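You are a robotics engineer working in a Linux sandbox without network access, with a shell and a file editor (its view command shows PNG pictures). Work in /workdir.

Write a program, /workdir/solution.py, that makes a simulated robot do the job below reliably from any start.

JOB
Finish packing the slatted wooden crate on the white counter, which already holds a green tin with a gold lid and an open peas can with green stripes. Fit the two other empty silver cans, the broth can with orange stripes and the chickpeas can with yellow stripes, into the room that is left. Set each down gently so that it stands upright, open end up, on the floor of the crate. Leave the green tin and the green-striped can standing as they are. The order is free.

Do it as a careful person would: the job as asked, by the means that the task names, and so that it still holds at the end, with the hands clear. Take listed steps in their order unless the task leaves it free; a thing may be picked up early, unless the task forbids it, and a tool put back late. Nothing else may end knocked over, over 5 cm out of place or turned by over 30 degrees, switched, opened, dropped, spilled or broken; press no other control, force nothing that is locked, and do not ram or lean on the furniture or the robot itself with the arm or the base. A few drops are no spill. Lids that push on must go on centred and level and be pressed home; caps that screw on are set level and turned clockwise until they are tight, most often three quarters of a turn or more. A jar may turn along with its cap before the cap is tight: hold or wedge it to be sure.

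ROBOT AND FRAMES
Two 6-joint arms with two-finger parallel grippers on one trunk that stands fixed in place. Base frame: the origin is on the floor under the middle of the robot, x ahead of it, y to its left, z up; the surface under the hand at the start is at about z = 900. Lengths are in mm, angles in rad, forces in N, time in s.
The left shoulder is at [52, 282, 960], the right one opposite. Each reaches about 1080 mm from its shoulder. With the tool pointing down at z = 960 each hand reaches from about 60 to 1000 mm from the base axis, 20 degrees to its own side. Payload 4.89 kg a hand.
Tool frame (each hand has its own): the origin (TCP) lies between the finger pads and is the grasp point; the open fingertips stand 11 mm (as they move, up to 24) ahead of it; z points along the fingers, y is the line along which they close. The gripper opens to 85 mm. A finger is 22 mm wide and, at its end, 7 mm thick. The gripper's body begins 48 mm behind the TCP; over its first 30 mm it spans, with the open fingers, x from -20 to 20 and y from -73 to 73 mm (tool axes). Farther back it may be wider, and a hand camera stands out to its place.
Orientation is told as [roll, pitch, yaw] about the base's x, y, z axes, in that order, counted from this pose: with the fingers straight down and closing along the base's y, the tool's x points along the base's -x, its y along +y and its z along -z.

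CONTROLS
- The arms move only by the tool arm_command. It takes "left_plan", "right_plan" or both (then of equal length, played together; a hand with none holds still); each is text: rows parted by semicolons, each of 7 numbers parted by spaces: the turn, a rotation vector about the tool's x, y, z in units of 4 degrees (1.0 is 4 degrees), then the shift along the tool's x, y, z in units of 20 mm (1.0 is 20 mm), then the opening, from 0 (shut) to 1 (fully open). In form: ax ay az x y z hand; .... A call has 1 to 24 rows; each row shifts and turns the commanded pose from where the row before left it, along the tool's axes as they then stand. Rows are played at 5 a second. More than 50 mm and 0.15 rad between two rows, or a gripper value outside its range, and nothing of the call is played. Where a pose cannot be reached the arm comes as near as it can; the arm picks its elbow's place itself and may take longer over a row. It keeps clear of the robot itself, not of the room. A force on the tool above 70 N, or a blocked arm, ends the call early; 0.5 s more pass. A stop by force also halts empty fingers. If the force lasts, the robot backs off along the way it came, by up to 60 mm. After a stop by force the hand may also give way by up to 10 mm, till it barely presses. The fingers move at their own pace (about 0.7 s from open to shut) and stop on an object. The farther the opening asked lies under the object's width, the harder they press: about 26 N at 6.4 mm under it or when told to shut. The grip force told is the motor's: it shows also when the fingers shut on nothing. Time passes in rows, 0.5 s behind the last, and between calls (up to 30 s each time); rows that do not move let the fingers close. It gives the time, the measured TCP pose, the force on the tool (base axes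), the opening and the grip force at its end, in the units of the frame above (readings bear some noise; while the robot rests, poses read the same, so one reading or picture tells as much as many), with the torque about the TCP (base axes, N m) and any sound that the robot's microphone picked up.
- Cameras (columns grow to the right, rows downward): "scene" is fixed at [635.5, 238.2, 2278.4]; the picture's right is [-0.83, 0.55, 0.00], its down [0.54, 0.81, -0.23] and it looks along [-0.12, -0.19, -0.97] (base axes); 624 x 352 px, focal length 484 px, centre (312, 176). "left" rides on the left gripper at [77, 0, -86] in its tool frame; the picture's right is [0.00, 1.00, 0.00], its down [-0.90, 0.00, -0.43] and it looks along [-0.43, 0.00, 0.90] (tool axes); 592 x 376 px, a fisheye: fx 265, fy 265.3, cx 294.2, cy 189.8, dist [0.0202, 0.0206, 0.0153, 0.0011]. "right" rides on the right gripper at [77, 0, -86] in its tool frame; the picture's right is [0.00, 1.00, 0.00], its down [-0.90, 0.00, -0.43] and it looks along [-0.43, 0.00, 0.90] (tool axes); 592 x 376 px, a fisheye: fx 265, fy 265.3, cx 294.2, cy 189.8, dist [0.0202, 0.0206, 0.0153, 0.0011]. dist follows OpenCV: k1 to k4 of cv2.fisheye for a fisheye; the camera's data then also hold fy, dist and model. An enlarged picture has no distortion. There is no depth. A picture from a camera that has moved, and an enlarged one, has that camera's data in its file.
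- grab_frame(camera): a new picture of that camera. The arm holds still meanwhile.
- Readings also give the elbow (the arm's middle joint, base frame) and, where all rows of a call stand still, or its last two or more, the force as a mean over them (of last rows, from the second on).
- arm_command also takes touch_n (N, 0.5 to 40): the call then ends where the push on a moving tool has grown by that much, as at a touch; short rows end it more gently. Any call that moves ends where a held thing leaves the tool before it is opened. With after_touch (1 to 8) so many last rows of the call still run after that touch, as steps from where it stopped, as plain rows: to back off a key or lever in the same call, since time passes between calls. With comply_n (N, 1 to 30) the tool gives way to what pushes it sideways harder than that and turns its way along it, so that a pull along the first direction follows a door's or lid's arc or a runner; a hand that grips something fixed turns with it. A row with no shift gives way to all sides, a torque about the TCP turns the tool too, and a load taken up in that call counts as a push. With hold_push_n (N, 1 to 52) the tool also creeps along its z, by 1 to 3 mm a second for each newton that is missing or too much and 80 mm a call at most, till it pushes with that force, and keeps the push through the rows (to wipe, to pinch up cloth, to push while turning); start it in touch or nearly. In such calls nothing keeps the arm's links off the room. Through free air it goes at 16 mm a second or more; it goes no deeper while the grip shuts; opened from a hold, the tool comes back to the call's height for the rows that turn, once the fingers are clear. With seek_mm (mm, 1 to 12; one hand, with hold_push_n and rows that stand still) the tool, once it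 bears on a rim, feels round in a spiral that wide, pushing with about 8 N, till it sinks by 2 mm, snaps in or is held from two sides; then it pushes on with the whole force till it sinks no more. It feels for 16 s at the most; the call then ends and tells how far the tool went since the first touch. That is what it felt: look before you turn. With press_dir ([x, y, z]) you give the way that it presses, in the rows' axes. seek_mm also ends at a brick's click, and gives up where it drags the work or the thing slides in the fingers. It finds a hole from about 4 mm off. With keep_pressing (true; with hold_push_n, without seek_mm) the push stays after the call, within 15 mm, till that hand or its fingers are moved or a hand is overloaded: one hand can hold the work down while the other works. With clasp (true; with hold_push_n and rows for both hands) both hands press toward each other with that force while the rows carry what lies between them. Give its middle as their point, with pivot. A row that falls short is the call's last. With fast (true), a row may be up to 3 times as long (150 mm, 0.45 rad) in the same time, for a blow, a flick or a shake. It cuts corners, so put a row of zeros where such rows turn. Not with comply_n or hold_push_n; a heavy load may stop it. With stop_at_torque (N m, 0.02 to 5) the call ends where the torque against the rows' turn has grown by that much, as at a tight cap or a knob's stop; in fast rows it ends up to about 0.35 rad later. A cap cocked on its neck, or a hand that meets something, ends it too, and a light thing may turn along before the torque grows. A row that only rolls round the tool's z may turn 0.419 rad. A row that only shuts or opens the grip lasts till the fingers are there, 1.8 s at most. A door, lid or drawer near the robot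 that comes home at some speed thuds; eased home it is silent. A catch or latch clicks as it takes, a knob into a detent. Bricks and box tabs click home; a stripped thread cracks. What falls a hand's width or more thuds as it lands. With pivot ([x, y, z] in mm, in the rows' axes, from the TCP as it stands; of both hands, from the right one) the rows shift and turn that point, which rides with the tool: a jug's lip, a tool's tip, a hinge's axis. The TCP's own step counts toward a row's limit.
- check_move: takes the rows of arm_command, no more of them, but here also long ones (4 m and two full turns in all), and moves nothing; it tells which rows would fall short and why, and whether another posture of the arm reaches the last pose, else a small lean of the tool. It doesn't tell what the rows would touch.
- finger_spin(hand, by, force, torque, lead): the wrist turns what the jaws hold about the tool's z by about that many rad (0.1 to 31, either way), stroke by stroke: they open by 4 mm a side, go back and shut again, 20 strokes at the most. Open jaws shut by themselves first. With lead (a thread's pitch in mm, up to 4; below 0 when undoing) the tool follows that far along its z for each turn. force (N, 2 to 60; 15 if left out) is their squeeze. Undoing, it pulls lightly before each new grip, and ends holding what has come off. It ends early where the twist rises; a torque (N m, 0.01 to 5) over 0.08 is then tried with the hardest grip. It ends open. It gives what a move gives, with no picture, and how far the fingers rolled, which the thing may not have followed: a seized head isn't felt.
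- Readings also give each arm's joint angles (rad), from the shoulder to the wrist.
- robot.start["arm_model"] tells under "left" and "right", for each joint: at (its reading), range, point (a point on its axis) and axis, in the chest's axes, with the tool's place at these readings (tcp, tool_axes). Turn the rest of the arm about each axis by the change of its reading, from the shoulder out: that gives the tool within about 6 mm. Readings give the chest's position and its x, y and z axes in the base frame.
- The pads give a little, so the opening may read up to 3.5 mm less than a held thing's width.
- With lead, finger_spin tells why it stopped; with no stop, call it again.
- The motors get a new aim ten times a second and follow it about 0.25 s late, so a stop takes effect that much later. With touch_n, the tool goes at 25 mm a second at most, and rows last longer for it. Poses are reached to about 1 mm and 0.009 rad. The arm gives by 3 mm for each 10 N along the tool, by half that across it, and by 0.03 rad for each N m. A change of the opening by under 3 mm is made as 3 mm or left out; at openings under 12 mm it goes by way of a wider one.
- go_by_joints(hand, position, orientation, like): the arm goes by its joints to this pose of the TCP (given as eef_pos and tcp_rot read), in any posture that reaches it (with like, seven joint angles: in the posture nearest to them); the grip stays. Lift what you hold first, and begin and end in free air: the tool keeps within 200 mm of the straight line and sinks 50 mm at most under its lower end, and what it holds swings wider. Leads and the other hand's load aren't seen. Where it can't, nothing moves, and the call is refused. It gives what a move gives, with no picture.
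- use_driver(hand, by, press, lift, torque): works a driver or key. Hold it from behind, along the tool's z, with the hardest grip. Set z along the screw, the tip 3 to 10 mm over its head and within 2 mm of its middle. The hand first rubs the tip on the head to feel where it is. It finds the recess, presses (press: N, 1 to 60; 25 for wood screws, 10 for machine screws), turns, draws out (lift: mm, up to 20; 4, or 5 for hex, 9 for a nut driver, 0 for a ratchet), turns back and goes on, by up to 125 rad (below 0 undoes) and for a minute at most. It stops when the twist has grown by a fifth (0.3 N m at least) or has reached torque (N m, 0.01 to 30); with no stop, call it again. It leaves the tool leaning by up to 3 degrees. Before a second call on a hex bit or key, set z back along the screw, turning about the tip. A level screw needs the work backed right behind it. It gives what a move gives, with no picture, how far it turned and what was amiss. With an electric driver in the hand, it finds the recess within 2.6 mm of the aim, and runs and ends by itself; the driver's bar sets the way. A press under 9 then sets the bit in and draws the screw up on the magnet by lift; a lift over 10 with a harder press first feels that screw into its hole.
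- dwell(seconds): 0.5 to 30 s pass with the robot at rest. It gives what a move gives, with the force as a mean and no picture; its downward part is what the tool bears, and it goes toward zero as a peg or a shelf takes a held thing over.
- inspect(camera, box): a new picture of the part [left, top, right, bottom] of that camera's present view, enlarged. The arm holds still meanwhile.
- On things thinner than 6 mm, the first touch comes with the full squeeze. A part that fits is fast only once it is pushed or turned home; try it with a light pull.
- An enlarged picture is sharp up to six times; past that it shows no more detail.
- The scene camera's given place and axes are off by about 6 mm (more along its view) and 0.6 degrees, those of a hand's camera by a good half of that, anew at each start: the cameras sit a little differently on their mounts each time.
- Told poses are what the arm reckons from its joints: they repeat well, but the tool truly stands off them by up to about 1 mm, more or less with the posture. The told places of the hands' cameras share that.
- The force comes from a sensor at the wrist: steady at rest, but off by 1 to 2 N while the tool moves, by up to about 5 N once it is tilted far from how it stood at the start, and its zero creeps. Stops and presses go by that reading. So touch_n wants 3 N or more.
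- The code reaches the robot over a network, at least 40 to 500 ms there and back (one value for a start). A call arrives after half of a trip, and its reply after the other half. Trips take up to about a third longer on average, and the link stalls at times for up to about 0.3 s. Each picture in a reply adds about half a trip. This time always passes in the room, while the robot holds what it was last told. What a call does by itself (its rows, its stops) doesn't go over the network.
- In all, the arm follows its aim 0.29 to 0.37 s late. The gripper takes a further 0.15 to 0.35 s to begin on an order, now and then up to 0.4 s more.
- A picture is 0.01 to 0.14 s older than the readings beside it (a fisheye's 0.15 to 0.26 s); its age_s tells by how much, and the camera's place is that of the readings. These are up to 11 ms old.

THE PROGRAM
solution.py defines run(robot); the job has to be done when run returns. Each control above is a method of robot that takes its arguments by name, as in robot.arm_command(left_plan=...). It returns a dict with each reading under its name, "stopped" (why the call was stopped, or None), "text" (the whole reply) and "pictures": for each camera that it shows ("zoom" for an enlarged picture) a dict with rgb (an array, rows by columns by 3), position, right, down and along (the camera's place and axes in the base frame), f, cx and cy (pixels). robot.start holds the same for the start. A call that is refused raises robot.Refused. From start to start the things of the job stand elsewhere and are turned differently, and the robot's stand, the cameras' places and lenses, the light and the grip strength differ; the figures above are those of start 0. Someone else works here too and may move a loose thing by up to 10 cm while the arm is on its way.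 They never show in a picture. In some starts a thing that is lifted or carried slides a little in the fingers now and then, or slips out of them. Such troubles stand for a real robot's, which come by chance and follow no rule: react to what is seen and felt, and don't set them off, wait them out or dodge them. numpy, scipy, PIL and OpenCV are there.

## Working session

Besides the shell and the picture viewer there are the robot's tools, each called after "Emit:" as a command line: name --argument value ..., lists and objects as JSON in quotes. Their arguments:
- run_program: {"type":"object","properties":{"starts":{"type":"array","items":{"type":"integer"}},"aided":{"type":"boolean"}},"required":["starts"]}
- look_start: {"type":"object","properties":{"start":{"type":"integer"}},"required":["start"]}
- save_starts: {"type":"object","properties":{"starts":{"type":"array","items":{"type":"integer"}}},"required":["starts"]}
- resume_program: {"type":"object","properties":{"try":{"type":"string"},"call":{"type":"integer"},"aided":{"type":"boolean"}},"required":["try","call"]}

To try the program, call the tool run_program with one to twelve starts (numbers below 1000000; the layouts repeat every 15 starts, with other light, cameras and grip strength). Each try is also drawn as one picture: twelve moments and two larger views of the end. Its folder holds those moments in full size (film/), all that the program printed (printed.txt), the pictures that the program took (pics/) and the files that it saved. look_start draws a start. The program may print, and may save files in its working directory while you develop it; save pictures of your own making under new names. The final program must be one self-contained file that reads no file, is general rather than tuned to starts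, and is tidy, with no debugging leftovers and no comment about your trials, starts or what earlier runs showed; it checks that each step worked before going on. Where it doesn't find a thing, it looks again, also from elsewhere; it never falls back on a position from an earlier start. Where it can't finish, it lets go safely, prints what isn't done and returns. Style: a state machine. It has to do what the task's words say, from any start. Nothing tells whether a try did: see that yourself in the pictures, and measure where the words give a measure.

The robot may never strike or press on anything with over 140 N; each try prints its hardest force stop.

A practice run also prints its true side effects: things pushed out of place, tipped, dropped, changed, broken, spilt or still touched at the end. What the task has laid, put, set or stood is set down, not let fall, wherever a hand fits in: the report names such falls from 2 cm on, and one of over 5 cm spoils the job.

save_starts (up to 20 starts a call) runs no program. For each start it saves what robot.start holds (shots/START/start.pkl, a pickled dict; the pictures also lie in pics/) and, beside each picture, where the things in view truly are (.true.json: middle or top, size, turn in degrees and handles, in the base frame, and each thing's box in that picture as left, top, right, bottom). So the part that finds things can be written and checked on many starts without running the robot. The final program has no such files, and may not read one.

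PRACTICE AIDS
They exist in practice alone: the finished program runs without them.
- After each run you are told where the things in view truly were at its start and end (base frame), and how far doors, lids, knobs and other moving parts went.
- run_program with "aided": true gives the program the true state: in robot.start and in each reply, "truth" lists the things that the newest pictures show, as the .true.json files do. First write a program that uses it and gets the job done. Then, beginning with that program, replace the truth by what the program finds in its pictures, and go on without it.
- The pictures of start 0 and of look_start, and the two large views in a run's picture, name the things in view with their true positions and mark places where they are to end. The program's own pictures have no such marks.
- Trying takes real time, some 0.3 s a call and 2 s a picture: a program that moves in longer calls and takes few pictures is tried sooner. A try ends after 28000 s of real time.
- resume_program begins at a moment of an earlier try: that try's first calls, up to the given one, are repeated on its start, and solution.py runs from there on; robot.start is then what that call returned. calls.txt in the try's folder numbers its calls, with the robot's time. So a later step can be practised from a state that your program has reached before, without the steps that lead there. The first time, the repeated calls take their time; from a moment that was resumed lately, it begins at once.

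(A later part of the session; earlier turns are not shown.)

View /workdir/t.png

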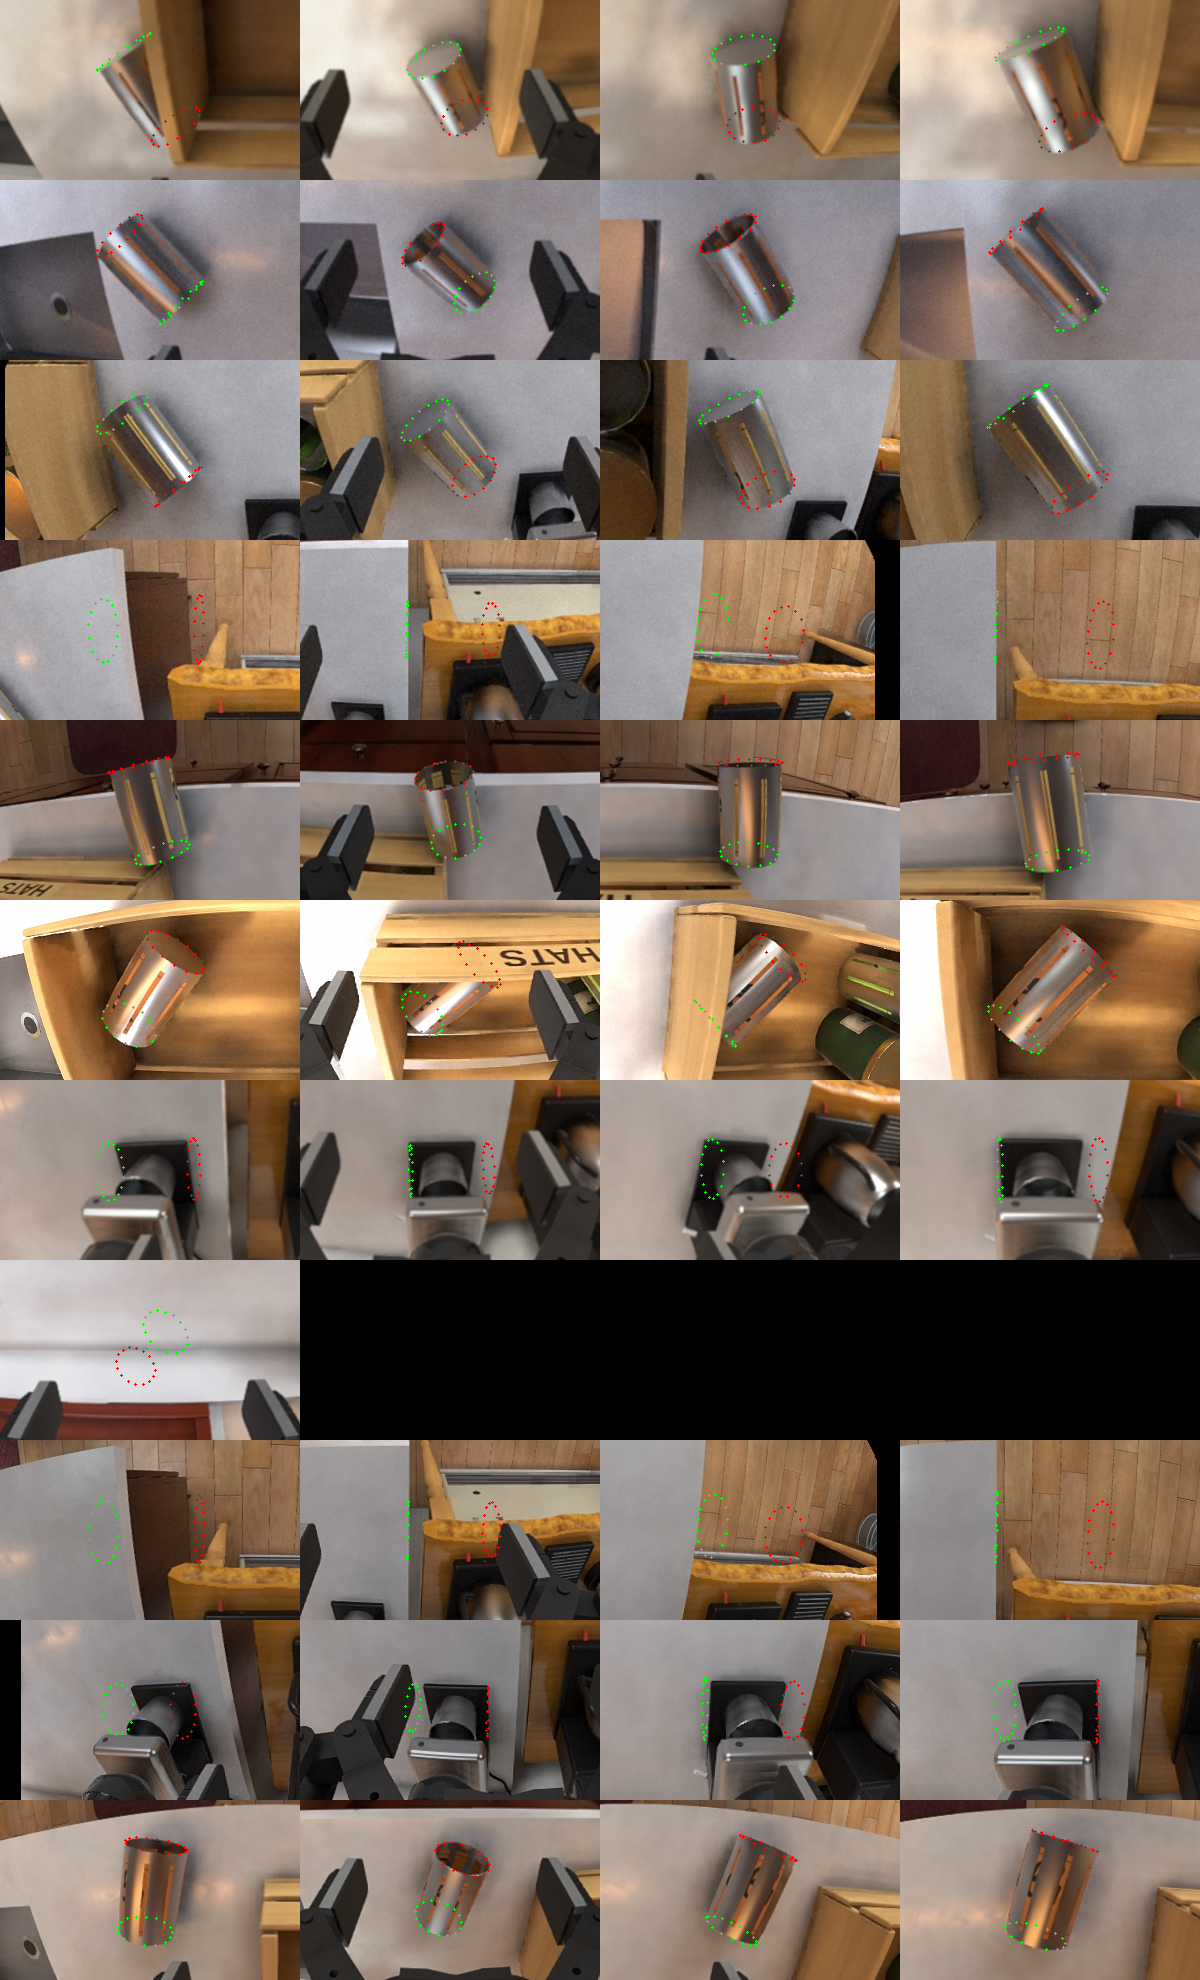

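```bash
cd /workdir; cat build.sh; wc -l src/*.py; cat src/00_head.py
```

```text
#!/bin/bash
# ./build.sh [dev [extra harness files...]]
cd /workdir
cat src/*.py > solution.py
if [ "$1" = dev ]; then shift; cat dev/debug.py "$@" >> solution.py; fi
python3 -m py_compile solution.py && wc -l solution.py
  136 src/00_head.py
  384 src/10_vision.py
  392 src/20_plan.py
  364 src/30_robot.py
 1276 total
"""Pack the two loose cans into the slatted crate.

The hand cameras survey the counter, a clearance model of the kitchen picks the hand, its lean
and the place in the crate, and a state machine moves one can at a time and checks every step.
Lengths are in mm and angles in rad, in the base frame. A hand's pose is (x, y, z, pitch, yaw).
"""
import enum
import itertools
from dataclasses import dataclass, field, replace

import cv2
import numpy as np
from scipy import ndimage, sparse, spatial
from scipy.sparse import csgraph
from scipy.spatial.transform import Rotation

# The things of the job.
COUNTER_Z = 900.0
CAN_RADIUS, CAN_HEIGHT = 37.0, 110.0
RIM_RADIUS = 35.5
TIN_RADIUS, TIN_HEIGHT = 48.0, 117.0
CRATE_OUTER = np.array([180.0, 110.0])   # half length, half width
CRATE_INNER = np.array([165.0, 102.0])
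CRATE_FLOOR_Z, CRATE_SLAT_Z, CRATE_TOP_Z = COUNTER_Z + np.array([12, 134, 140])
CANS_IN_ALL = 3

# The kitchen's fixtures as boxes (low corner, high corner). x and y count from the counter's
# front left corner, which is measured anew in every run.
COUNTER = ((0, -2500, 0), (630, 0, COUNTER_Z))
CABINET = ((305, -2500, COUNTER_Z + 455), (700, 500, 2300))
CABINET_KNOBS = ((275, -2500, COUNTER_Z + 620), (700, 500, 2300))
GRINDER = ((295, -175, 0), (460, -40, COUNTER_Z + 200))
BACK_WALL = ((620, -2500, 0), (800, 500, 2300))
SINK = ((110, -2000, 0), (495, -1160, COUNTER_Z))

UP = np.array([0.0, 0.0, 1.0])


def unit(angle):
    """The level direction(s) at this angle from x, as (..., 2)."""
    return np.stack([np.cos(angle), np.sin(angle)], -1)


def wrap(angle):
    return (angle + np.pi) % (2 * np.pi) - np.pi


@dataclass
class Frame:
    """A place and heading on the counter."""
    origin: np.ndarray
    angle: float

    @property
    def axes(self):
        return unit(self.angle + np.array([0, np.pi / 2]))

    def local(self, xy):
        return (xy - self.origin) @ self.axes.T

    def base(self, xy):
        return self.origin + np.asarray(xy) @ self.axes


@dataclass
class Can:
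    """A can's middle, and its axis toward the open end."""
    centre: np.ndarray
    axis: np.ndarray = field(default_factory=UP.copy)

    @classmethod
    def standing(cls, xy, floor):
        return cls(np.array([*xy, floor + CAN_HEIGHT / 2]))

    @classmethod
    def lying(cls, xy, floor, heading):
        return cls(np.array([*xy, floor + CAN_RADIUS]), np.array([*unit(heading), 0]))

    @property
    def upright(self):
        return self.axis[2] > 0.9

    @property
    def mouth(self):
        return self.centre + self.axis * CAN_HEIGHT / 2

    @property
    def foot(self):
        return self.centre - self.axis * CAN_HEIGHT / 2

    @property
    def tilt(self):
        return np.arccos(min(self.axis[2], 1.0))

    @property
    def lowest(self):
        return self.foot[2] - CAN_RADIUS * np.sin(self.tilt)


@dataclass
class Scene:
    """What is known of the counter. seats are the places, in the crate's frame, where the cans
    that count as packed stand: the one that was there, and those that were set down."""
    counter: Frame
    crate: Frame = None
    tin: np.ndarray = None
    cans: list = field(default_factory=list)
    seats: list = field(default_factory=list)

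    def in_crate(self, xy, margin=0.0):
        return np.all(abs(self.crate.local(xy)) < CRATE_OUTER + margin, -1)

    def over(self, fixture, xy, margin=0.0):
        local, (low, high) = self.counter.local(xy), np.array(fixture)[:, :2]
        return np.all((local > low - margin) & (local < high + margin), -1)

    def on_worktop(self, xy, margin=0.0):
        """Whether places lie on the open counter, by this margin."""
        return (self.over(COUNTER, xy, -margin) & ~self.over(GRINDER, xy, margin)
                & ~self.over(SINK, xy, margin) & ~self.in_crate(xy, margin))

    def is_packed(self, can):
        place = self.crate.local(can.centre[:2])
        return (can.upright and self.in_crate(can.centre[:2])
                and any(np.linalg.norm(place - seat) < CAN_RADIUS for seat in self.seats))

    @property
    def loose(self):
        return [can for can in self.cans if not self.is_packed(can)]

    @property
    def packed(self):
        return [can for can in self.cans if self.is_packed(can)]

    def without(self, can):
        return replace(self, cans=[other for other in self.cans if other is not can])
```

```bash
cd /workdir; cat src/10_vision.py
```

```text
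# ---------------------------------------------------------------------------------------------
# Vision
# ---------------------------------------------------------------------------------------------

# What the gripper hides of its camera's picture, as a polygon of pixels.
GRIPPER_OUTLINE = np.array([
    (15, 376), (75, 280), (130, 278), (168, 218), (212, 218), (222, 265), (205, 335), (383, 335),
    (366, 265), (376, 218), (420, 218), (458, 278), (513, 280), (573, 376)])
# The edges of one open finger's pad that its camera sees, from end to end in the tool frame.
PAD_EDGES = np.array([
    [(10.6, 45.0, 9), (10.6, 45.0, -23)], [(10.6, 49.7, 10), (10.6, 49.7, -23)],
    [(10.6, 45.0, -24.8), (10.6, 49.7, -24.8)], [(10.6, 45.0, 10.7), (10.6, 49.7, 10.7)],
    [(8.6, 42.6, 10.7), (-8.6, 42.6, 10.7)], [(-10.6, 42.6, 9), (-10.6, 42.6, -21)]])
CRATE_SCORE, TIN_SCORE, RIM_SCORE, CLOSE_SCORE, LYING_SCORE, HELD_SCORE = 0.5, 0.25, 0.36, 0.3, 0.25, 0.18
OPEN_ROUGHNESS = 0.2       # the mean edge strength from which a can's end counts as open
GUESS_WEIGHT = 0.05        # what it costs a can's score to stray as far from the guess as it may
EDGE_CONTRAST = 0.03       # change of log brightness a pixel that counts as half an edge


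class Grid:
    """Level sample points; rows run along x and columns along y."""

    def __init__(self, low, high, step):
        self.low, self.step = np.array(low, float), step
        axes = [np.arange(a, b, step, dtype=np.float32) for a, b in zip(low, high)]
        self.xy = np.stack(np.meshgrid(*axes, indexing='ij'), -1)

    @classmethod
    def around(cls, centre, reach, step):
        return cls(centre[:2] - reach, centre[:2] + reach, step)

    def at(self, z):
        return np.dstack([self.xy, np.full(self.xy.shape[:2], z, np.float32)])

    def peak(self, score):
        cell = np.unravel_index(np.argmax(score), score.shape)
        return self.xy[cell].astype(float), float(score[cell])


class View:
    """One picture of a hand camera, with the means to look up points of the room in it."""

    def __init__(self, picture, tcp, tool):
        self.picture, self.tcp, self.tool = picture, tcp, tool
        self.rgb = picture['rgb'].astype(np.float32)
        self.position = np.array(picture['position'], float)
        self.axes = np.array([picture[k] for k in ('right', 'down', 'along')], float)
        self.tone = cv2.GaussianBlur(np.log(self.rgb + 25), (0, 0), 0.8)
        rows, columns = np.indices(self.rgb.shape[:2])
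        mask = (np.hypot(columns - picture['cx'], rows - picture['cy']) < 1.09 * picture['f'])
        mask = mask.astype(np.float32)
        mask[:2], mask[-2:] = 0, 0
        self.mask = cv2.fillPoly(mask, [GRIPPER_OUTLINE.astype(np.int32)], 0)
        self.edges = edge_field(self.tone, EDGE_CONTRAST)

    def remount(self, offset):
        """Correct the told place of the camera by an offset in the tool frame."""
        self.position = self.picture['position'] + self.tool @ offset
        return self

    def hide(self, points):
        """Leave out the part of the picture that these points span."""
        cv2.fillConvexPoly(self.mask, cv2.convexHull(self.project(points).astype(np.int32)), 0)

    def project(self, points):
        p = self.picture
        a, b, c = np.moveaxis((points - self.position) @ self.axes.T, -1, 0)
        off_axis = np.hypot(a, b) + 1e-9
        angle = np.arctan2(off_axis, c)
        scale = angle * np.polyval([*p['dist'][::-1], 1], angle ** 2) / off_axis
        return np.stack([p['cx'] + p['f'] * a * scale, p['cy'] + p['fy'] * b * scale], -1)

    def sample(self, image, pixels):
        return cv2.remap(image, pixels.astype(np.float32), None, cv2.INTER_LINEAR)

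    def flat(self, grid, z, image):
        """The image as it would lie on the level z, and how much each cell counts."""
        points = grid.at(z)
        pixels = self.project(points)
        steepness = (self.position[2] - z) / np.linalg.norm(points - self.position, axis=-1)
        return self.sample(image, pixels), self.sample(self.mask, pixels) * steepness ** 2

    def whiteness(self):
        darkest, brightest = self.rgb.min(-1), self.rgb.max(-1)
        pale = np.clip((darkest / (brightest + 1) - 0.6) / 0.15, 0, 1)
        return pale * np.clip((brightest - 40) / 30, 0, 1)


def edge_field(tone, contrast):
    """A colour image's edges as complex numbers of twice their angle, 1 long at the most."""
    slope = np.gradient(tone, axis=0) + 1j * np.gradient(tone, axis=1)
    return (slope ** 2).sum(-1) / ((abs(slope) ** 2).sum(-1) + 3 * contrast ** 2)


def follow_edges(view, edges, points, tangents):
    """How well the picture's edges follow lines in the room at these points, and the pixels there."""
    pixels = view.project(points)
    run = (view.project(points + tangents) - pixels) @ [1j, 1] + 1e-9
    found = view.sample(edges.real, pixels) + 1j * view.sample(edges.imag, pixels)
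    return -(found * (run.conj() / abs(run)) ** 2).real, pixels


def camera_offset(views):
    """Where a hand's camera truly sits, from how it shows the open fingers."""
    first, last = np.vstack([PAD_EDGES, PAD_EDGES * [1, -1, 1]]).transpose(1, 0, 2)
    points = np.linspace(first, last, 10).reshape(-1, 3)
    tangents = np.tile((last - first) / 30, (10, 1))
    edges = np.mean([edge_field(view.tone, 2 * EDGE_CONTRAST) for view in views], 0)
    view, offset = views[0].remount(np.zeros(3)), np.zeros(3)
    for count, step in ((12, 1.2), (4, 0.3)):
        offsets = offset + step * (np.indices([2 * count + 1] * 3).reshape(3, -1).T - count)
        moved = view.tcp + (points - offsets[:, None]) @ view.tool.T
        offset = offsets[np.argmax(follow_edges(view, edges, moved, tangents @ view.tool.T)[0].sum(1))]
    return offset


def white_map(views, grid, z):
    """The share of the views that show the white counter through each cell of the level z."""
    maps = [view.flat(grid, z, view.whiteness()) for view in views]
    weight = sum(w for _, w in maps)
    return sum(m * w for m, w in maps) / (weight + 1e-3), weight > 0.05


def edge_map(views, grid, z):
    """Edges on the level z as complex numbers of twice their angle, summed over the views."""
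    edges, weights = 0, 0
    for view in views:
        tone, weight = view.flat(grid, z, view.tone)
        pixel_size = np.linalg.norm(grid.at(z) - view.position, axis=-1) / view.picture['f']
        edges = edges + weight * edge_field(tone, EDGE_CONTRAST * grid.step / pixel_size)
        weights = weights + weight
    return edges, weights


def correlate(image, offsets, values, step):
    """For every cell, the mean of the image at these offsets from it, times the values."""
    cells = np.round(offsets / step).astype(int)
    half = abs(cells).max(0)
    kernel = np.zeros(2 * half + 1, np.float32)
    np.add.at(kernel, tuple((cells + half).T), values / len(cells))
    return cv2.filter2D(image.astype(np.float32), -1, kernel, borderType=cv2.BORDER_CONSTANT)


def match_outline(edges, weights, offsets, normals, step):
    """For every cell, how well the edges follow an outline that stands there (1 at the best)."""
    along = (correlate(edges.real, offsets, np.cos(2 * normals), step)
             + correlate(edges.imag, offsets, np.sin(2 * normals), step))
    return along / (correlate(weights, offsets, 1.0, step) + 0.25)


def circle_scores(views, grid, radius, z):
    angles = np.linspace(0, 2 * np.pi, 180, endpoint=False)
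    return match_outline(*edge_map(views, grid, z), radius * unit(angles), angles, grid.step)


def find_circles(views, grid, radius, z, least, where=True):
    """Level circles of this size and height as (centre, score), the clearest first."""
    score = circle_scores(views, grid, radius, z) * where
    circles = []
    while score.max() > least:
        circles.append(grid.peak(score))
        score[np.linalg.norm(grid.xy - circles[-1][0], axis=-1) < 1.7 * radius] = 0
    return circles


def rectangle(half, angle, spacing=2.0):
    """Points round a turned rectangle, and the angles of their normals."""
    points, normals = [], []
    for side in range(4):
        out, reach = half[side % 2], half[1 - side % 2]
        normal = angle + side * np.pi / 2
        run = np.arange(-reach, reach, spacing)[:, None]
        points.append(out * unit(normal) + run * unit(normal + np.pi / 2))
        normals.append(np.full(len(run), normal))
    return np.vstack(points), np.concatenate(normals)


def find_crate(views, grid, angles):
    """The crate's frame (x along its length) and the score of the match, from its top rim."""
    edges, weights = edge_map(views, grid, CRATE_SLAT_Z)
    white, seen = white_map(views, grid, CRATE_SLAT_Z)
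    wood = (0.5 - white) * seen
    best = None, -np.inf
    for angle in angles:
        rims = [rectangle(half, angle) for half in (CRATE_OUTER, CRATE_INNER)]
        offsets, normals = (np.concatenate(part) for part in zip(*rims))
        within, beyond = (rectangle(CRATE_OUTER + gap, angle)[0] for gap in (-8, 12))
        score = (match_outline(edges, weights, offsets, normals, grid.step)
                 + 0.5 * correlate(wood, within, 1.0, grid.step)
                 - 0.5 * correlate(wood, beyond, 1.0, grid.step))
        centre, value = grid.peak(score)
        if value > best[1]:
            best = Frame(centre, angle), value
    return best


def sharpest_rise(places, values):
    """Where along a line the values step up the most, and by how much."""
    low, cell, span = places.min(), 2.0, 12
    bins = ((places - low) / cell).astype(int)
    total, count = (np.convolve(np.bincount(bins, w), np.ones(span), 'valid') for w in (values, None))
    mean = np.where(count > 0.2 * count.max(), total / np.maximum(count, 1), np.nan)
    rise = np.nan_to_num(mean[span:] - mean[:-span])
    return low + cell * (np.argmax(rise) + span), rise.max()


def find_counter(views):
    """The frame at the counter's front left corner (x to the wall), or None."""
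    grid = Grid((250, -500), (800, 1000), 4.0)
    white, seen = white_map(views, grid, COUNTER_Z)
    xy, white = grid.xy[seen], white[seen]
    ahead = abs(xy[:, 1]) < 400
    fronts = [(*sharpest_rise(xy[ahead] @ unit(angle), white[ahead]), angle)
              for angle in np.radians(np.arange(-15, 15.1, 0.5))]
    front, front_rise, angle = max(fronts, key=lambda fit: fit[1])
    local = Frame(np.zeros(2), angle).local(xy)
    strip = (abs(local[:, 0] - front - 130) < 120) & (local[:, 1] > 250)
    end, end_rise = sharpest_rise(-local[strip, 1], white[strip])
    if min(front_rise, end_rise) < 0.4:
        return None
    return Frame(Frame(np.zeros(2), angle).base([front, -end]), angle)


def counter_grid(counter, step):
    corners = counter.base([(x, y) for x in (-60, 630) for y in (-1500, 50)])
    return Grid(corners.min(0), corners.max(0), step)


def locate_crate(views, counter):
    """Search for the crate roughly and then finely; None where nothing looks like it."""
    crate, _ = find_crate(views, counter_grid(counter, 4.0), np.radians(np.arange(0, 180, 3)))
    crate, score = find_crate(views, Grid.around(crate.origin, 235, 1.5),
                              crate.angle + np.radians(np.arange(-2, 2.1, 0.5)))
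    return crate if score > CRATE_SCORE else None


def read_scene(views, known):
    """The crate, the tin and the standing cans; None if the crate or the tin is not seen."""
    crate = locate_crate(views, known.counter)
    if crate is None:
        return None
    scene = replace(known, crate=crate)

    grid = Grid.around(crate.origin, 215, 1.0)
    nearest = sorted(views, key=lambda view: np.linalg.norm(view.position[:2] - crate.origin))[:2]
    tins = find_circles(nearest, grid, TIN_RADIUS, CRATE_FLOOR_Z + TIN_HEIGHT, TIN_SCORE,
                        scene.in_crate(grid.xy, -TIN_RADIUS))
    if not tins:
        return None
    scene.tin = tins[0][0]

    beside_tin = np.linalg.norm(grid.xy - scene.tin, axis=-1) > 75
    rims = find_circles(nearest, grid, RIM_RADIUS, CRATE_FLOOR_Z + CAN_HEIGHT, RIM_SCORE,
                        scene.in_crate(grid.xy, -CAN_RADIUS) & beside_tin)
    scene.cans = [Can.standing(xy, CRATE_FLOOR_Z) for xy, _ in rims[:CANS_IN_ALL]]

    grid = counter_grid(scene.counter, 2.5)
    outside = scene.on_worktop(grid.xy, -5) & ~scene.in_crate(grid.xy, CAN_RADIUS - 12)
    rims = find_circles(views, grid, RIM_RADIUS, COUNTER_Z + CAN_HEIGHT, RIM_SCORE, outside)
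    scene.cans += [Can.standing(xy, COUNTER_Z) for xy, _ in rims[:CANS_IN_ALL - len(scene.cans)]]
    return scene


def ring(axis, count):
    """Directions all round an axis."""
    across = np.cross(axis, np.eye(3)[np.argmin(abs(axis))])
    across /= np.linalg.norm(across)
    return unit(np.arange(count) * 2 * np.pi / count) @ [across, np.cross(axis, across)]


def can_outlines(eye):
    """A can's mouth, bottom and two sides for cameras at these places, all in the can's own axes.

    Gives points along them, their tangents, and which of the points the can itself does not hide.
    """
    half, radius, (flat, height) = CAN_HEIGHT / 2, RIM_RADIUS + 0.5, np.split(eye, [2], 1)
    circle = np.arange(32) * np.pi / 16
    rim = radius * unit(circle)
    facing = flat @ unit(circle).T > radius
    crossing = rim + (flat[:, None] - rim) * CAN_HEIGHT / np.maximum(height + half, CAN_HEIGHT)[:, None]
    through_mouth = (height > half) & (np.linalg.norm(crossing, axis=-1) < radius)
    off_axis = np.linalg.norm(flat, axis=1, keepdims=True)
    graze = np.arccos(radius / np.maximum(off_axis, radius)) * np.repeat([-1, 1], 8)
    angles = np.hstack([np.tile(circle, (len(eye), 2)), np.arctan2(flat[:, 1:], flat[:, :1]) + graze])
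    heights = np.concatenate([np.repeat([half, -half], 32), np.tile(np.linspace(6 - half, half - 6, 8), 2)])
    on_side = np.broadcast_to(abs(heights) < half, angles.shape)
    points = np.dstack([radius * unit(angles), np.broadcast_to(heights, angles.shape)])
    tangents = np.dstack([unit(angles + np.pi / 2) * ~on_side[..., None], on_side])
    seen = np.hstack([facing | (height > half), facing | (height < -half) | through_mouth, graze != 0])
    return points, tangents, seen


def outline_scores(views, blur, centres, axes, hinge):
    """How well the pictures' edges follow the outlines of cans whose axes are square to the hinge."""
    frames = np.stack([np.broadcast_to(hinge, axes.shape), np.cross(axes, hinge), axes], 1)
    total, count = 0, 0
    for view in views:
        points, tangents, seen = can_outlines(np.einsum('nij,nj->ni', frames, view.position - centres))
        found, pixels = follow_edges(view, ndimage.gaussian_filter(view.edges, blur),
                                     centres[:, None] + points @ frames, tangents @ frames)
        weights = seen * view.sample(view.mask, pixels)
        total, count = total + (found * weights).sum(1), count + weights.sum(1)
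    return total / (count + 15)


def fit_can(views, can, hinge, pivot, reach):
    """The can near this guess that matches the pictures best, and its score.

    The can is turned about a hinge through the pivot, and shifted across its axis, along the hinge
    and along its axis. reach holds the most that is tried of these four.
    """
    directions = np.array([np.cross(hinge, can.axis), hinge, can.axis])
    reach, best = np.array(reach, float), np.zeros(4)
    coarse = np.array([0.027, 1, 1, 1]) * min(np.linalg.norm(v.position - can.centre) for v in views) / 45
    for span, step, blur in ((reach, coarse, 3.0), (np.minimum(reach, coarse), coarse / 4, 1.0)):
        ranges = [size * np.arange(-count, count + 1) for size, count in zip(step, span // step)]
        tries = best + np.stack(np.meshgrid(*ranges), -1).reshape(-1, 4)
        turns = Rotation.from_rotvec(tries[:, :1] * hinge)
        centres = pivot + turns.apply(can.centre - pivot + tries[:, 1:] @ directions)
        axes = turns.apply(can.axis)
        scores = outline_scores(views, blur, centres, axes, hinge)
        k = np.argmax(scores - GUESS_WEIGHT * abs(tries) @ (1 / np.maximum(reach, 1e-9)))
        best = tries[k]
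    return Can(centres[k], axes[k]), scores[k]


def find_can_again(view, can):
    """The can near where it was thought to stand or lie, or None."""
    hinge, reach = (np.array([0, 1, 0]), (0, 57, 57, 0)) if can.upright else (UP, (0.25, 24, 0, 24))
    found, score = fit_can([view], can, hinge, can.centre, reach)
    return found if score > (CLOSE_SCORE if can.upright else LYING_SCORE) else None


def find_held_can(view, can):
    """The can between the fingers, where it may have slid or swung; None if it is not seen."""
    found, score = fit_can([view], can, view.tool[:, 1], view.tcp, (0.5, 9, 2.5, 36))
    return found if score > HELD_SCORE else None


def new_edges(view, earlier):
    """The edges of a picture that the earlier one from the nearest place does not have."""
    before = min(earlier, key=lambda other: np.linalg.norm(other.position - view.position))
    now, then = (abs(ndimage.gaussian_filter(each.edges, 1.5)) for each in (view, before))
    return np.maximum(now - ndimage.maximum_filter(then, 7), 0)


def find_change(views, earlier, scene):
    """Where the counter has changed the most since the earlier pictures, away from known cans."""
    grid = counter_grid(scene.counter, 4.0)
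    maps = [view.flat(grid, COUNTER_Z + CAN_RADIUS, new_edges(view, earlier)) for view in views]
    change = sum(m * w for m, w in maps) / (sum(w for _, w in maps) + 0.3)
    for can in scene.cans:
        change[np.linalg.norm(grid.xy - can.centre[:2], axis=-1) < CAN_RADIUS + 15] = 0
    return grid.peak(ndimage.gaussian_filter(change, 25 / grid.step) * scene.over(COUNTER, grid.xy, 10))[0]


def openness(views, can):
    """Above 0 if the end taken for the mouth looks uneven, below 0 if flat, and 0 if unseen."""
    disc = can.mouth + np.multiply.outer([8, 16, 24], ring(can.axis, 16))
    widest, verdict = 10.0, 0.0
    for view in views:
        sight, pixels = view.position - can.mouth, view.project(disc)
        width = 2 * CAN_RADIUS * view.picture['f'] * (sight @ can.axis) / (sight @ sight)
        if width > widest and view.sample(view.mask, pixels).mean() > 0.9:
            widest, verdict = width, view.sample(abs(view.edges), pixels).mean() - OPEN_ROUGHNESS
    return verdict


def find_lying_can(views, scene, spot):
    """The can that lies near this spot, or None if it or its open end is not made out."""
    floor = CRATE_FLOOR_Z if scene.in_crate(spot) else COUNTER_Z
    if floor == COUNTER_Z:
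        rim = scene.crate.origin + rectangle(CRATE_OUTER + 4, scene.crate.angle, 20.0)[0]
        for view in views:
            view.hide(np.array([(*xy, z) for xy in rim for z in (COUNTER_Z, CRATE_TOP_Z + 4)]))
    guess = Can.lying(spot, floor, 0.0)
    can, score = fit_can(views, guess, UP, guess.centre, (1.7, 75, 0, 75))
    ends = [can, Can(can.centre, -can.axis)]
    verdicts = [openness(views, end) for end in ends]
    if score < LYING_SCORE or verdicts[0] == verdicts[1]:
        return None
    return ends[np.argmax(verdicts)]
```

```bash
cd /workdir; cat src/20_plan.py
```

```text
# ---------------------------------------------------------------------------------------------
# Reach and clearance
# ---------------------------------------------------------------------------------------------

def mirrored(spheres):
    return np.unique([(x * sx, y * sy, z, r) for x, y, z, r in spheres
                      for sx in (-1, 1) for sy in (-1, 1)], axis=0)


# The open hand as spheres (x, y, z, radius) in the tool frame: fingers, body and wrist, camera.
HAND_SPHERES = np.vstack([
    mirrored([(7, 46, 10, 4.5), (7, 46, -4, 5), (6, 52, -22, 8), (9, 64, -40, 11), (9, 64, -58, 11),
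              (9, 40, -59, 11), (9, 14, -59, 11), (0, 55, -85, 20)]),
    [(0, 0, -z, r) for z, r in ((112, 42), (145, 43), (175, 45), (205, 45), (235, 46), (265, 47))],
    [(82, 0, -97, 32), (50, 0, -118, 20)]])
WRIST_LENGTH = 242.0       # from the TCP back to the axis of the fifth joint
GRIPPER_DOWN = np.diag([-1.0, 1.0, -1.0])
ROOMY = 25.0               # more clearance than this is of no further use
TIGHT = 5.0                # less than this is not used
SLIDE_ALLOWANCE = 15.0     # how far a can may slide down in the fingers unnoticed
ACROSS = 250.0             # how far a hand goes over to the other one's side
ROUTE_STEP = 22.0


def tool_axes(poses):
    """The tool's axes (as columns) at these poses."""
    angles = np.reshape(poses, (-1, 5))[:, 3:]
    axes = Rotation.from_euler('yz', angles).as_matrix() @ GRIPPER_DOWN
    return axes.reshape(np.shape(poses)[:-1] + (3, 3))


def raised(poses, height):
    return poses + np.multiply.outer(height, [0, 0, 1, 0, 0])


def between(a, b, step, turn):
    """Poses on the straight way from a to b, without a, no farther apart than asked."""
    count = max(np.linalg.norm((b - a)[:3]) / step, np.linalg.norm((b - a)[3:]) / turn, 1)
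    return np.linspace(a, b, int(np.ceil(count)) + 1)[1:]


class Linkage:
    """An arm's dimensions, and where its links lie when the elbow is up."""

    def __init__(self, model, chest):
        point, axis = np.array(model['point']), np.array(model['axis'])
        self.shoulder = point[0] + chest
        self.offset = (np.array(model['tcp']) - point[0]) @ axis[1]
        self.upper = np.linalg.norm(np.cross(point[3] - point[1], axis[1]))
        self.fore = np.linalg.norm(np.cross(point[4] - point[3], axis[1]))
        self.link = np.linalg.norm(np.cross(point[6] - point[5], axis[6]))
        self.roll_limit = model['range'][6][1] - 0.15

    def solve(self, poses):
        """Each pose's margin to the arm's limits, scaled like a gap, and points along the links."""
        axes = tool_axes(poses)
        wrist = poses[:, :3] - WRIST_LENGTH * axes[..., 2]
        x, y = (wrist - self.shoulder)[:, :2].T
        heading = np.arctan2(y, x) - np.arcsin(np.clip(self.offset / np.hypot(x, y), -1, 1))
        side = np.column_stack([unit(heading + np.pi / 2), 0 * heading])
        link = np.cross(axes[..., 2], side)
        squareness = np.linalg.norm(link, axis=1)
        link /= squareness[:, None] + 1e-9
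        bend = wrist - self.link * link
        forearm_end = bend - self.offset * side
        reach = forearm_end - self.shoulder
        length = np.linalg.norm(reach, axis=1, keepdims=True)
        along = (self.upper ** 2 - self.fore ** 2 + length ** 2) / (2 * length)
        across = np.sqrt(np.maximum(self.upper ** 2 - along ** 2, 0))
        elbow = self.shoulder + (along * reach + across * np.cross(reach, side)) / length
        roll = np.arctan2((link * -axes[..., 1]).sum(1), (link * -axes[..., 0]).sum(1))
        plain_roll = poses[:, 4] - heading
        roll = plain_roll + wrap(roll - plain_roll)
        margin = np.min([4 * (self.upper + self.fore - 15 - length[:, 0]), 4 * (length[:, 0] - 245),
                         400 * (squareness - 0.35), 400 * (self.roll_limit - abs(roll)),
                         poses[:, 1] * np.sign(self.shoulder[1]) + ACROSS], 0)
        links = [(wrist + bend) / 2, bend, (bend + forearm_end) / 2, forearm_end,
                 (3 * forearm_end + elbow) / 4, (forearm_end + elbow) / 2]
        return margin, np.stack(links, 1)


def box_distance(local, z, low, high):
    """From points (x and y in the box's frame, and height) to the box; 0 inside it."""
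    parts = (local[..., 0], local[..., 1], z)
    return np.sqrt(sum((part - np.clip(part, a, b)) ** 2 for part, a, b in zip(parts, low, high)))


def cylinder_distance(points, centre, axis, radius, height):
    offsets = points - centre
    along = offsets @ axis
    side = np.sqrt(abs(np.einsum('...i,...i', offsets, offsets) - along ** 2)) - radius
    return np.sqrt(np.maximum(side, 0) ** 2 + np.maximum(abs(along) - height / 2, 0) ** 2)


def obstacle_distance(scene, points):
    """From points to the nearest thing, the surfaces that things stand on apart."""
    local, z = scene.counter.local(points[..., :2]), points[..., 2]
    distances = [box_distance(local, z, *box) for box in (CABINET, CABINET_KNOBS, GRINDER, BACK_WALL)]
    if scene.crate is not None:
        local = scene.crate.local(points[..., :2])
        block = box_distance(local, z, (*-CRATE_OUTER, 0), (*CRATE_OUTER, CRATE_TOP_Z))
        inward = np.minimum(CRATE_INNER[0] - abs(local[..., 0]), CRATE_INNER[1] - abs(local[..., 1]))
        distances.append(np.sqrt(block ** 2 + np.maximum(inward, 0) ** 2))
    if scene.tin is not None:
        tin = np.array([*scene.tin, CRATE_FLOOR_Z + TIN_HEIGHT / 2])
        distances.append(cylinder_distance(points, tin, UP, TIN_RADIUS, TIN_HEIGHT))
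    distances += [cylinder_distance(points, can.centre, can.axis, CAN_RADIUS, CAN_HEIGHT)
                  for can in scene.cans]
    return np.min(distances, 0)


def can_spheres(can, slack=0.0):
    """A can as spheres; slack lengthens it at its closed end, in case it slides."""
    end = CAN_HEIGHT / 2 - 10
    rims = [(*(can.centre + height * can.axis + (CAN_RADIUS - 9) * out), 10)
            for height in (end, -end - slack) for out in ring(can.axis, 12)]
    return np.array(rims + [(*(can.centre + height * can.axis), CAN_RADIUS) for height in (-18, 0, 18)])


def place_spheres(spheres, poses):
    """The centres of spheres that ride with the tool, at each pose."""
    return poses[:, None, :3] + spheres[:, :3] @ tool_axes(poses).transpose(0, 2, 1)


def clearance(scene, linkage, poses, load=None, slack=0.0, landing=False):
    """At each pose, the least gap of the arm and its load to the room and to the arm's limits.

    A load that is landing may come as near to the counter as it likes.
    """
    gaps, links = linkage.solve(poses)
    reached = gaps > 0
    poses, links = poses[reached], links[reached]
    spheres = HAND_SPHERES if load is None else np.vstack([HAND_SPHERES, can_spheres(load, slack)])
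    points = np.concatenate([links, place_spheres(spheres, poses)], 1)
    radii = np.concatenate([np.full(links.shape[1], 50.0), spheres[:, 3]])
    to_things = obstacle_distance(scene, points) - radii
    to_counter = box_distance(scene.counter.local(points[..., :2]), points[..., 2], *COUNTER) - radii
    if landing:
        to_counter = to_counter[:, :links.shape[1] + len(HAND_SPHERES)]
    gaps[reached] = np.min([gaps[reached], to_things.min(1), to_counter.min(1)], 0)
    return gaps


def leg_clearance(scene, linkage, a, b, load):
    return clearance(scene, linkage, between(a, b, 10, 0.05), load, SLIDE_ALLOWANCE).min()


def cheapest_ways(scene, linkage, points, source, turn, load):
    """The cost of going from one of the points to each other one, and each way's last but one."""
    poses = np.column_stack([points, np.tile(turn, (len(points), 1))])
    gaps = clearance(scene, linkage, poses, load, SLIDE_ALLOWANCE)
    gaps[source] = max(gaps[source], TIGHT)
    pairs = spatial.cKDTree(points).query_pairs(1.75 * ROUTE_STEP, output_type='ndarray')
    a, b = pairs[(gaps[pairs] >= TIGHT).all(1)].T
    toll = (ROOMY / np.clip(gaps, TIGHT, ROOMY)) ** 2
    costs = (np.linalg.norm(points[a] - points[b], axis=1) + 1) * (toll[a] + toll[b]) / 2
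    graph = sparse.csr_matrix((costs, (a, b)), (len(points), len(points)))
    return csgraph.dijkstra(graph, directed=False, indices=source, return_predecessors=True)


def straighten(scene, linkage, poses, load):
    """Leave out the poses of a way that can be cut short without losing room."""
    gaps = [leg_clearance(scene, linkage, a, b, load) for a, b in zip(poses, poses[1:])]
    kept = [0]
    while kept[-1] < len(gaps):
        here = kept[-1]
        shortcuts = (there for there in range(len(gaps), here + 1, -1)
                     if leg_clearance(scene, linkage, poses[here], poses[there], load)
                     >= np.clip(min(gaps[here:there]) - 2, TIGHT, ROOMY - 2))
        kept.append(next(shortcuts, here + 1))
    return poses[kept[1:]]


def find_route(scene, linkage, start, goal, load=None):
    """Poses to pass on a short and roomy way from start to goal, or None."""
    if leg_clearance(scene, linkage, start, goal, load) > ROOMY - 5:
        return goal[None]
    ends = np.array([start, goal])
    low, high = ends[:, :3].min(0) - (220, 110, 0), ends[:, :3].max(0) + (25, 110, 0)
    high[2] = max(high[2], CRATE_TOP_Z + CAN_HEIGHT + 30)
    low = start[:3] + np.ceil((low - start[:3]) / ROUTE_STEP) * ROUTE_STEP
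    lattice = np.mgrid[tuple(slice(a, b, ROUTE_STEP) for a, b in zip(low, high))].reshape(3, -1).T
    points = np.vstack([ends[:, :3], lattice])
    depth = scene.counter.local(points[:, :2])[:, 0]
    points = points[depth > min(*depth[:2], CAN_RADIUS if load else -60) - 2]
    trees = [cheapest_ways(scene, linkage, points, k, ends[k, 3:], load) for k in range(2)]

    # The hand goes with its first turn to a place with room to turn, and on with its last turn.
    total = trees[0][0] + trees[1][0]
    meetings = np.argsort(total)[:np.isfinite(total).sum()]
    best, least = None, np.inf
    for meeting in meetings[np.unique(np.geomspace(1, len(meetings) + 1, 80).astype(int))[:-1] - 1]:
        if total[meeting] >= least:
            break
        gap = leg_clearance(scene, linkage, *(np.append(points[meeting], end[3:]) for end in ends), load)
        cost = total[meeting] + 40 * max(ROOMY - gap, 0)
        if gap >= TIGHT and cost < least:
            best, least = meeting, cost
    if best is None:
        return None
    halves = [[], []]
    for half, end, (_, previous) in zip(halves, ends, trees):
        node = best
        while node >= 0:
            half.append(np.append(points[node], end[3:]))
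            node = previous[node]
    return straighten(scene, linkage, np.array(halves[0][::-1] + halves[1]), load)


# ---------------------------------------------------------------------------------------------
# Choosing grips and places
# ---------------------------------------------------------------------------------------------

HOVER = 62.0               # the hand looks at a can from this far over the grip
OVER_RIM = 32.0            # a can's bottom passes this far over the crate
PLUMB = 22.0               # the last stretch down to the floor is always straight
LEANS = (0.0, 0.25, 0.4, 0.5, 0.6)        # angles between the fingers and a standing can's axis
RIGHTING_LEANS = (0.8, 1.0, 1.2, 1.4)     # and a lying can's
SLANTS = (0.0, 0.6, 1.1, 1.6)   # of the way down, as shares of the hand's own lean
YAWS = np.radians(np.arange(-210, 211, 15))


@dataclass
class Drop:
    """A way down for a held can: the poses at the floor, just over it and over the crate."""
    place: np.ndarray
    floor: float
    way: np.ndarray
    load: Can
    gap: float


@dataclass
class Move:
    """One can's way from where it is to where it goes."""
    hand: object
    can: Can
    lean: float
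    grip: np.ndarray
    drop: Drop
    gap: float
    merit: float


def grip_depth(lean):
    """How far below the rim the TCP can lie before the gripper's body nears the rim."""
    return min(32.0, (41 - CAN_RADIUS * abs(np.sin(lean))) / np.cos(lean))


def grip_poses(can, lean):
    """The poses that take the can near its mouth, with the fingers at this angle to its axis."""
    pitch, yaws = lean, YAWS
    if not can.upright:
        x, y, _ = -np.sign(lean) * can.axis
        pitch, yaws = lean - np.sign(lean) * np.pi / 2, np.arctan2(y, x) + 2 * np.pi * np.arange(-1, 2)
    return np.array([(*(can.mouth - grip_depth(lean) * can.axis), pitch, yaw) for yaw in yaws])


def in_tool(can, pose):
    """The can as seen from the tool at this pose."""
    axes = tool_axes(pose)
    return Can((can.centre - pose[:3]) @ axes, can.axis @ axes)


def in_base(load, pose):
    axes = tool_axes(pose)
    return Can(pose[:3] + axes @ load.centre, axes @ load.axis)


def way_clearance(scene, linkage, lows, highs, gaps, load=None):
    """The gaps, lowered to the least one on each straight way from a low to a high pose."""
    gaps = gaps.copy()
    for share in (1.0, 0.0, 0.6, 0.3, 0.8, 0.45, 0.15):
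        live = gaps > TIGHT
        poses = lows[live] + share * (highs[live] - lows[live])
        gaps[live] = np.minimum(gaps[live], clearance(scene, linkage, poses, load, SLIDE_ALLOWANCE, True))
    return gaps


def crate_places(scene):
    """Places where a can fits on the crate's floor."""
    xy = scene.crate.base(Grid((-116, -54), (117, 55), 13.5).xy.reshape(-1, 2))
    points = np.column_stack([xy, np.full(len(xy), CRATE_FLOOR_Z + CAN_RADIUS)])
    return xy[obstacle_distance(scene, points) > CAN_RADIUS + TIGHT]


def counter_places(scene, near):
    """Places on the counter near this one where a can stands free, and not under the cabinet."""
    xy = Grid.around(near, 320, 40.0).xy.reshape(-1, 2)
    xy = xy[~scene.over(CABINET, xy, CAN_RADIUS)]
    points = np.column_stack([xy, np.full(len(xy), COUNTER_Z + CAN_RADIUS)])
    return xy[scene.on_worktop(xy, 2 * CAN_RADIUS) & (obstacle_distance(scene, points) > 2 * CAN_RADIUS)]


def drop_options(scene, linkage, load, places, floor):
    """The ways to stand the held can at these places."""
    pitch = np.arctan2(load.axis[0], -load.axis[2])
    place, yaw = (a.ravel() for a in np.meshgrid(np.arange(len(places)), YAWS))
    low = np.column_stack([places[place], np.full(len(yaw), floor + CAN_HEIGHT / 2),
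                           np.full(len(yaw), pitch), yaw])
    low[:, :3] -= tool_axes(low) @ load.centre
    middle = raised(low, PLUMB)
    low_gaps = np.minimum(clearance(scene, linkage, low, load, landing=True), ROOMY)
    rise = CRATE_TOP_Z + OVER_RIM - floor - PLUMB
    ways, gaps = np.stack([low, middle, middle], 1), np.full(len(low), -np.inf)
    for slant in SLANTS if 0.1 < abs(pitch) < 0.75 else SLANTS[:1]:
        high = raised(middle, rise)
        high[:, :2] += slant * rise * np.tan(pitch) * unit(yaw)
        open_gaps = np.where(gaps < low_gaps - 1, low_gaps, -np.inf)
        new_gaps = way_clearance(scene, linkage, middle, high, open_gaps, load)
        better = new_gaps > gaps + 1
        ways[better, 2], gaps[better] = high[better], new_gaps[better]
    return [Drop(places[place[k]], floor, ways[k], load, gaps[k]) for k in np.flatnonzero(gaps > TIGHT)]


def room_left(places, next_drops):
    """For a can at each of the places, the gap that it leaves for the best drop of the next can."""
    order = np.random.default_rng(0).permutation(len(next_drops))
    next_drops = sorted((next_drops[k] for k in order), key=lambda drop: -drop.gap)[:700]
    bulks = []
    for drop in next_drops:
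        spheres = np.vstack([HAND_SPHERES, can_spheres(drop.load)])
        poses = np.vstack([drop.way[:1], np.linspace(drop.way[1], drop.way[2], 5)[:4]])
        bulks.append((place_spheres(spheres, poses).reshape(-1, 3), np.tile(spheres[:, 3], len(poses))))
    points, radii = (np.array(part, np.float32) for part in zip(*bulks))
    left = {}
    for place in places:
        centre = Can.standing(place, CRATE_FLOOR_Z).centre
        apart = cylinder_distance(points, centre, UP, CAN_RADIUS, CAN_HEIGHT) - radii
        left[tuple(place)] = np.minimum(apart.min(1), [drop.gap for drop in next_drops]).max()
    return left


def rank_moves(scene, hand, can, lean, drops):
    """For each turn of the hand that can take the can with this lean, the best of the drops."""
    grips = grip_poses(can, lean)
    gaps = way_clearance(scene, hand.linkage, grips, raised(grips, HOVER), np.full(len(grips), ROOMY))
    drop_gaps, drop_yaws = np.array([(drop.gap, drop.way[0, 4]) for drop in drops]).T
    effort = (10 * abs(lean) + np.linalg.norm(can.centre - hand.linkage.shoulder) / 70
              + np.linalg.norm([drop.place - can.centre[:2] for drop in drops], axis=1) / 200)
    moves = []
    for grip, gap in zip(grips[gaps > TIGHT], gaps[gaps > TIGHT]):
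        least = np.minimum(gap, drop_gaps)
        merits = least + 0.3 * (gap + drop_gaps) - effort - 0.5 * abs(grip[4]) - abs(grip[4] - drop_yaws)
        best = np.argmax(merits)
        moves.append(Move(hand, can, lean, grip, drops[best], least[best], merits[best]))
    return moves


def choose_move(scene, hands, can):
    """The roomiest hand, grip and place for a can, or None.

    A standing can goes into the crate, where it leaves room for one that is to follow. A lying can
    is first stood up on the counter. The hand leans no farther than it must.
    """
    rest = scene.without(can)
    if can.upright:
        leans, places, floor = LEANS, crate_places(rest), CRATE_FLOOR_Z
    else:
        leans, places, floor = RIGHTING_LEANS, counter_places(rest, can.centre), COUNTER_Z
    another_follows = can.upright and len(rest.packed) + 1 < CANS_IN_ALL
    table, moves = {}, []
    for most in leans:
        for hand, lean in itertools.product(hands, {most, -most}):
            load = in_tool(can, grip_poses(can, lean)[0])
            table[hand, lean] = drop_options(rest, hand.linkage, load, places, floor)
        every = sum(table.values(), [])
        left = room_left(places, every) if every and another_follows else {}
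        moves = []
        for (hand, lean), drops in table.items():
            drops = [replace(drop, gap=min(drop.gap, left.get(tuple(drop.place), ROOMY))) for drop in drops]
            moves += rank_moves(rest, hand, can, lean, drops) if drops else []
        if any(move.gap > ROOMY - 5 for move in moves):
            break
    for move in sorted(moves, key=lambda move: -move.merit)[:12]:
        ends = raised(move.grip, HOVER), move.drop.way[-1]
        if move.gap > TIGHT and find_route(rest, move.hand.linkage, *ends, move.drop.load) is not None:
            return move
    return None


def choose_drop(scene, hand, place, floor, yaw):
    """The roomiest drop near this place and turn for the can as it sits in the hand, or None."""
    others = crate_places(scene) if floor == CRATE_FLOOR_Z else counter_places(scene, place)
    for places in (place[None], others):
        drops = drop_options(scene, hand.linkage, hand.load, places, floor)
        if drops:
            return max(drops, key=lambda drop: drop.gap - 0.1 * np.linalg.norm(drop.place - place)
                       - 6 * abs(drop.way[0, 4] - yaw))
    return None
```

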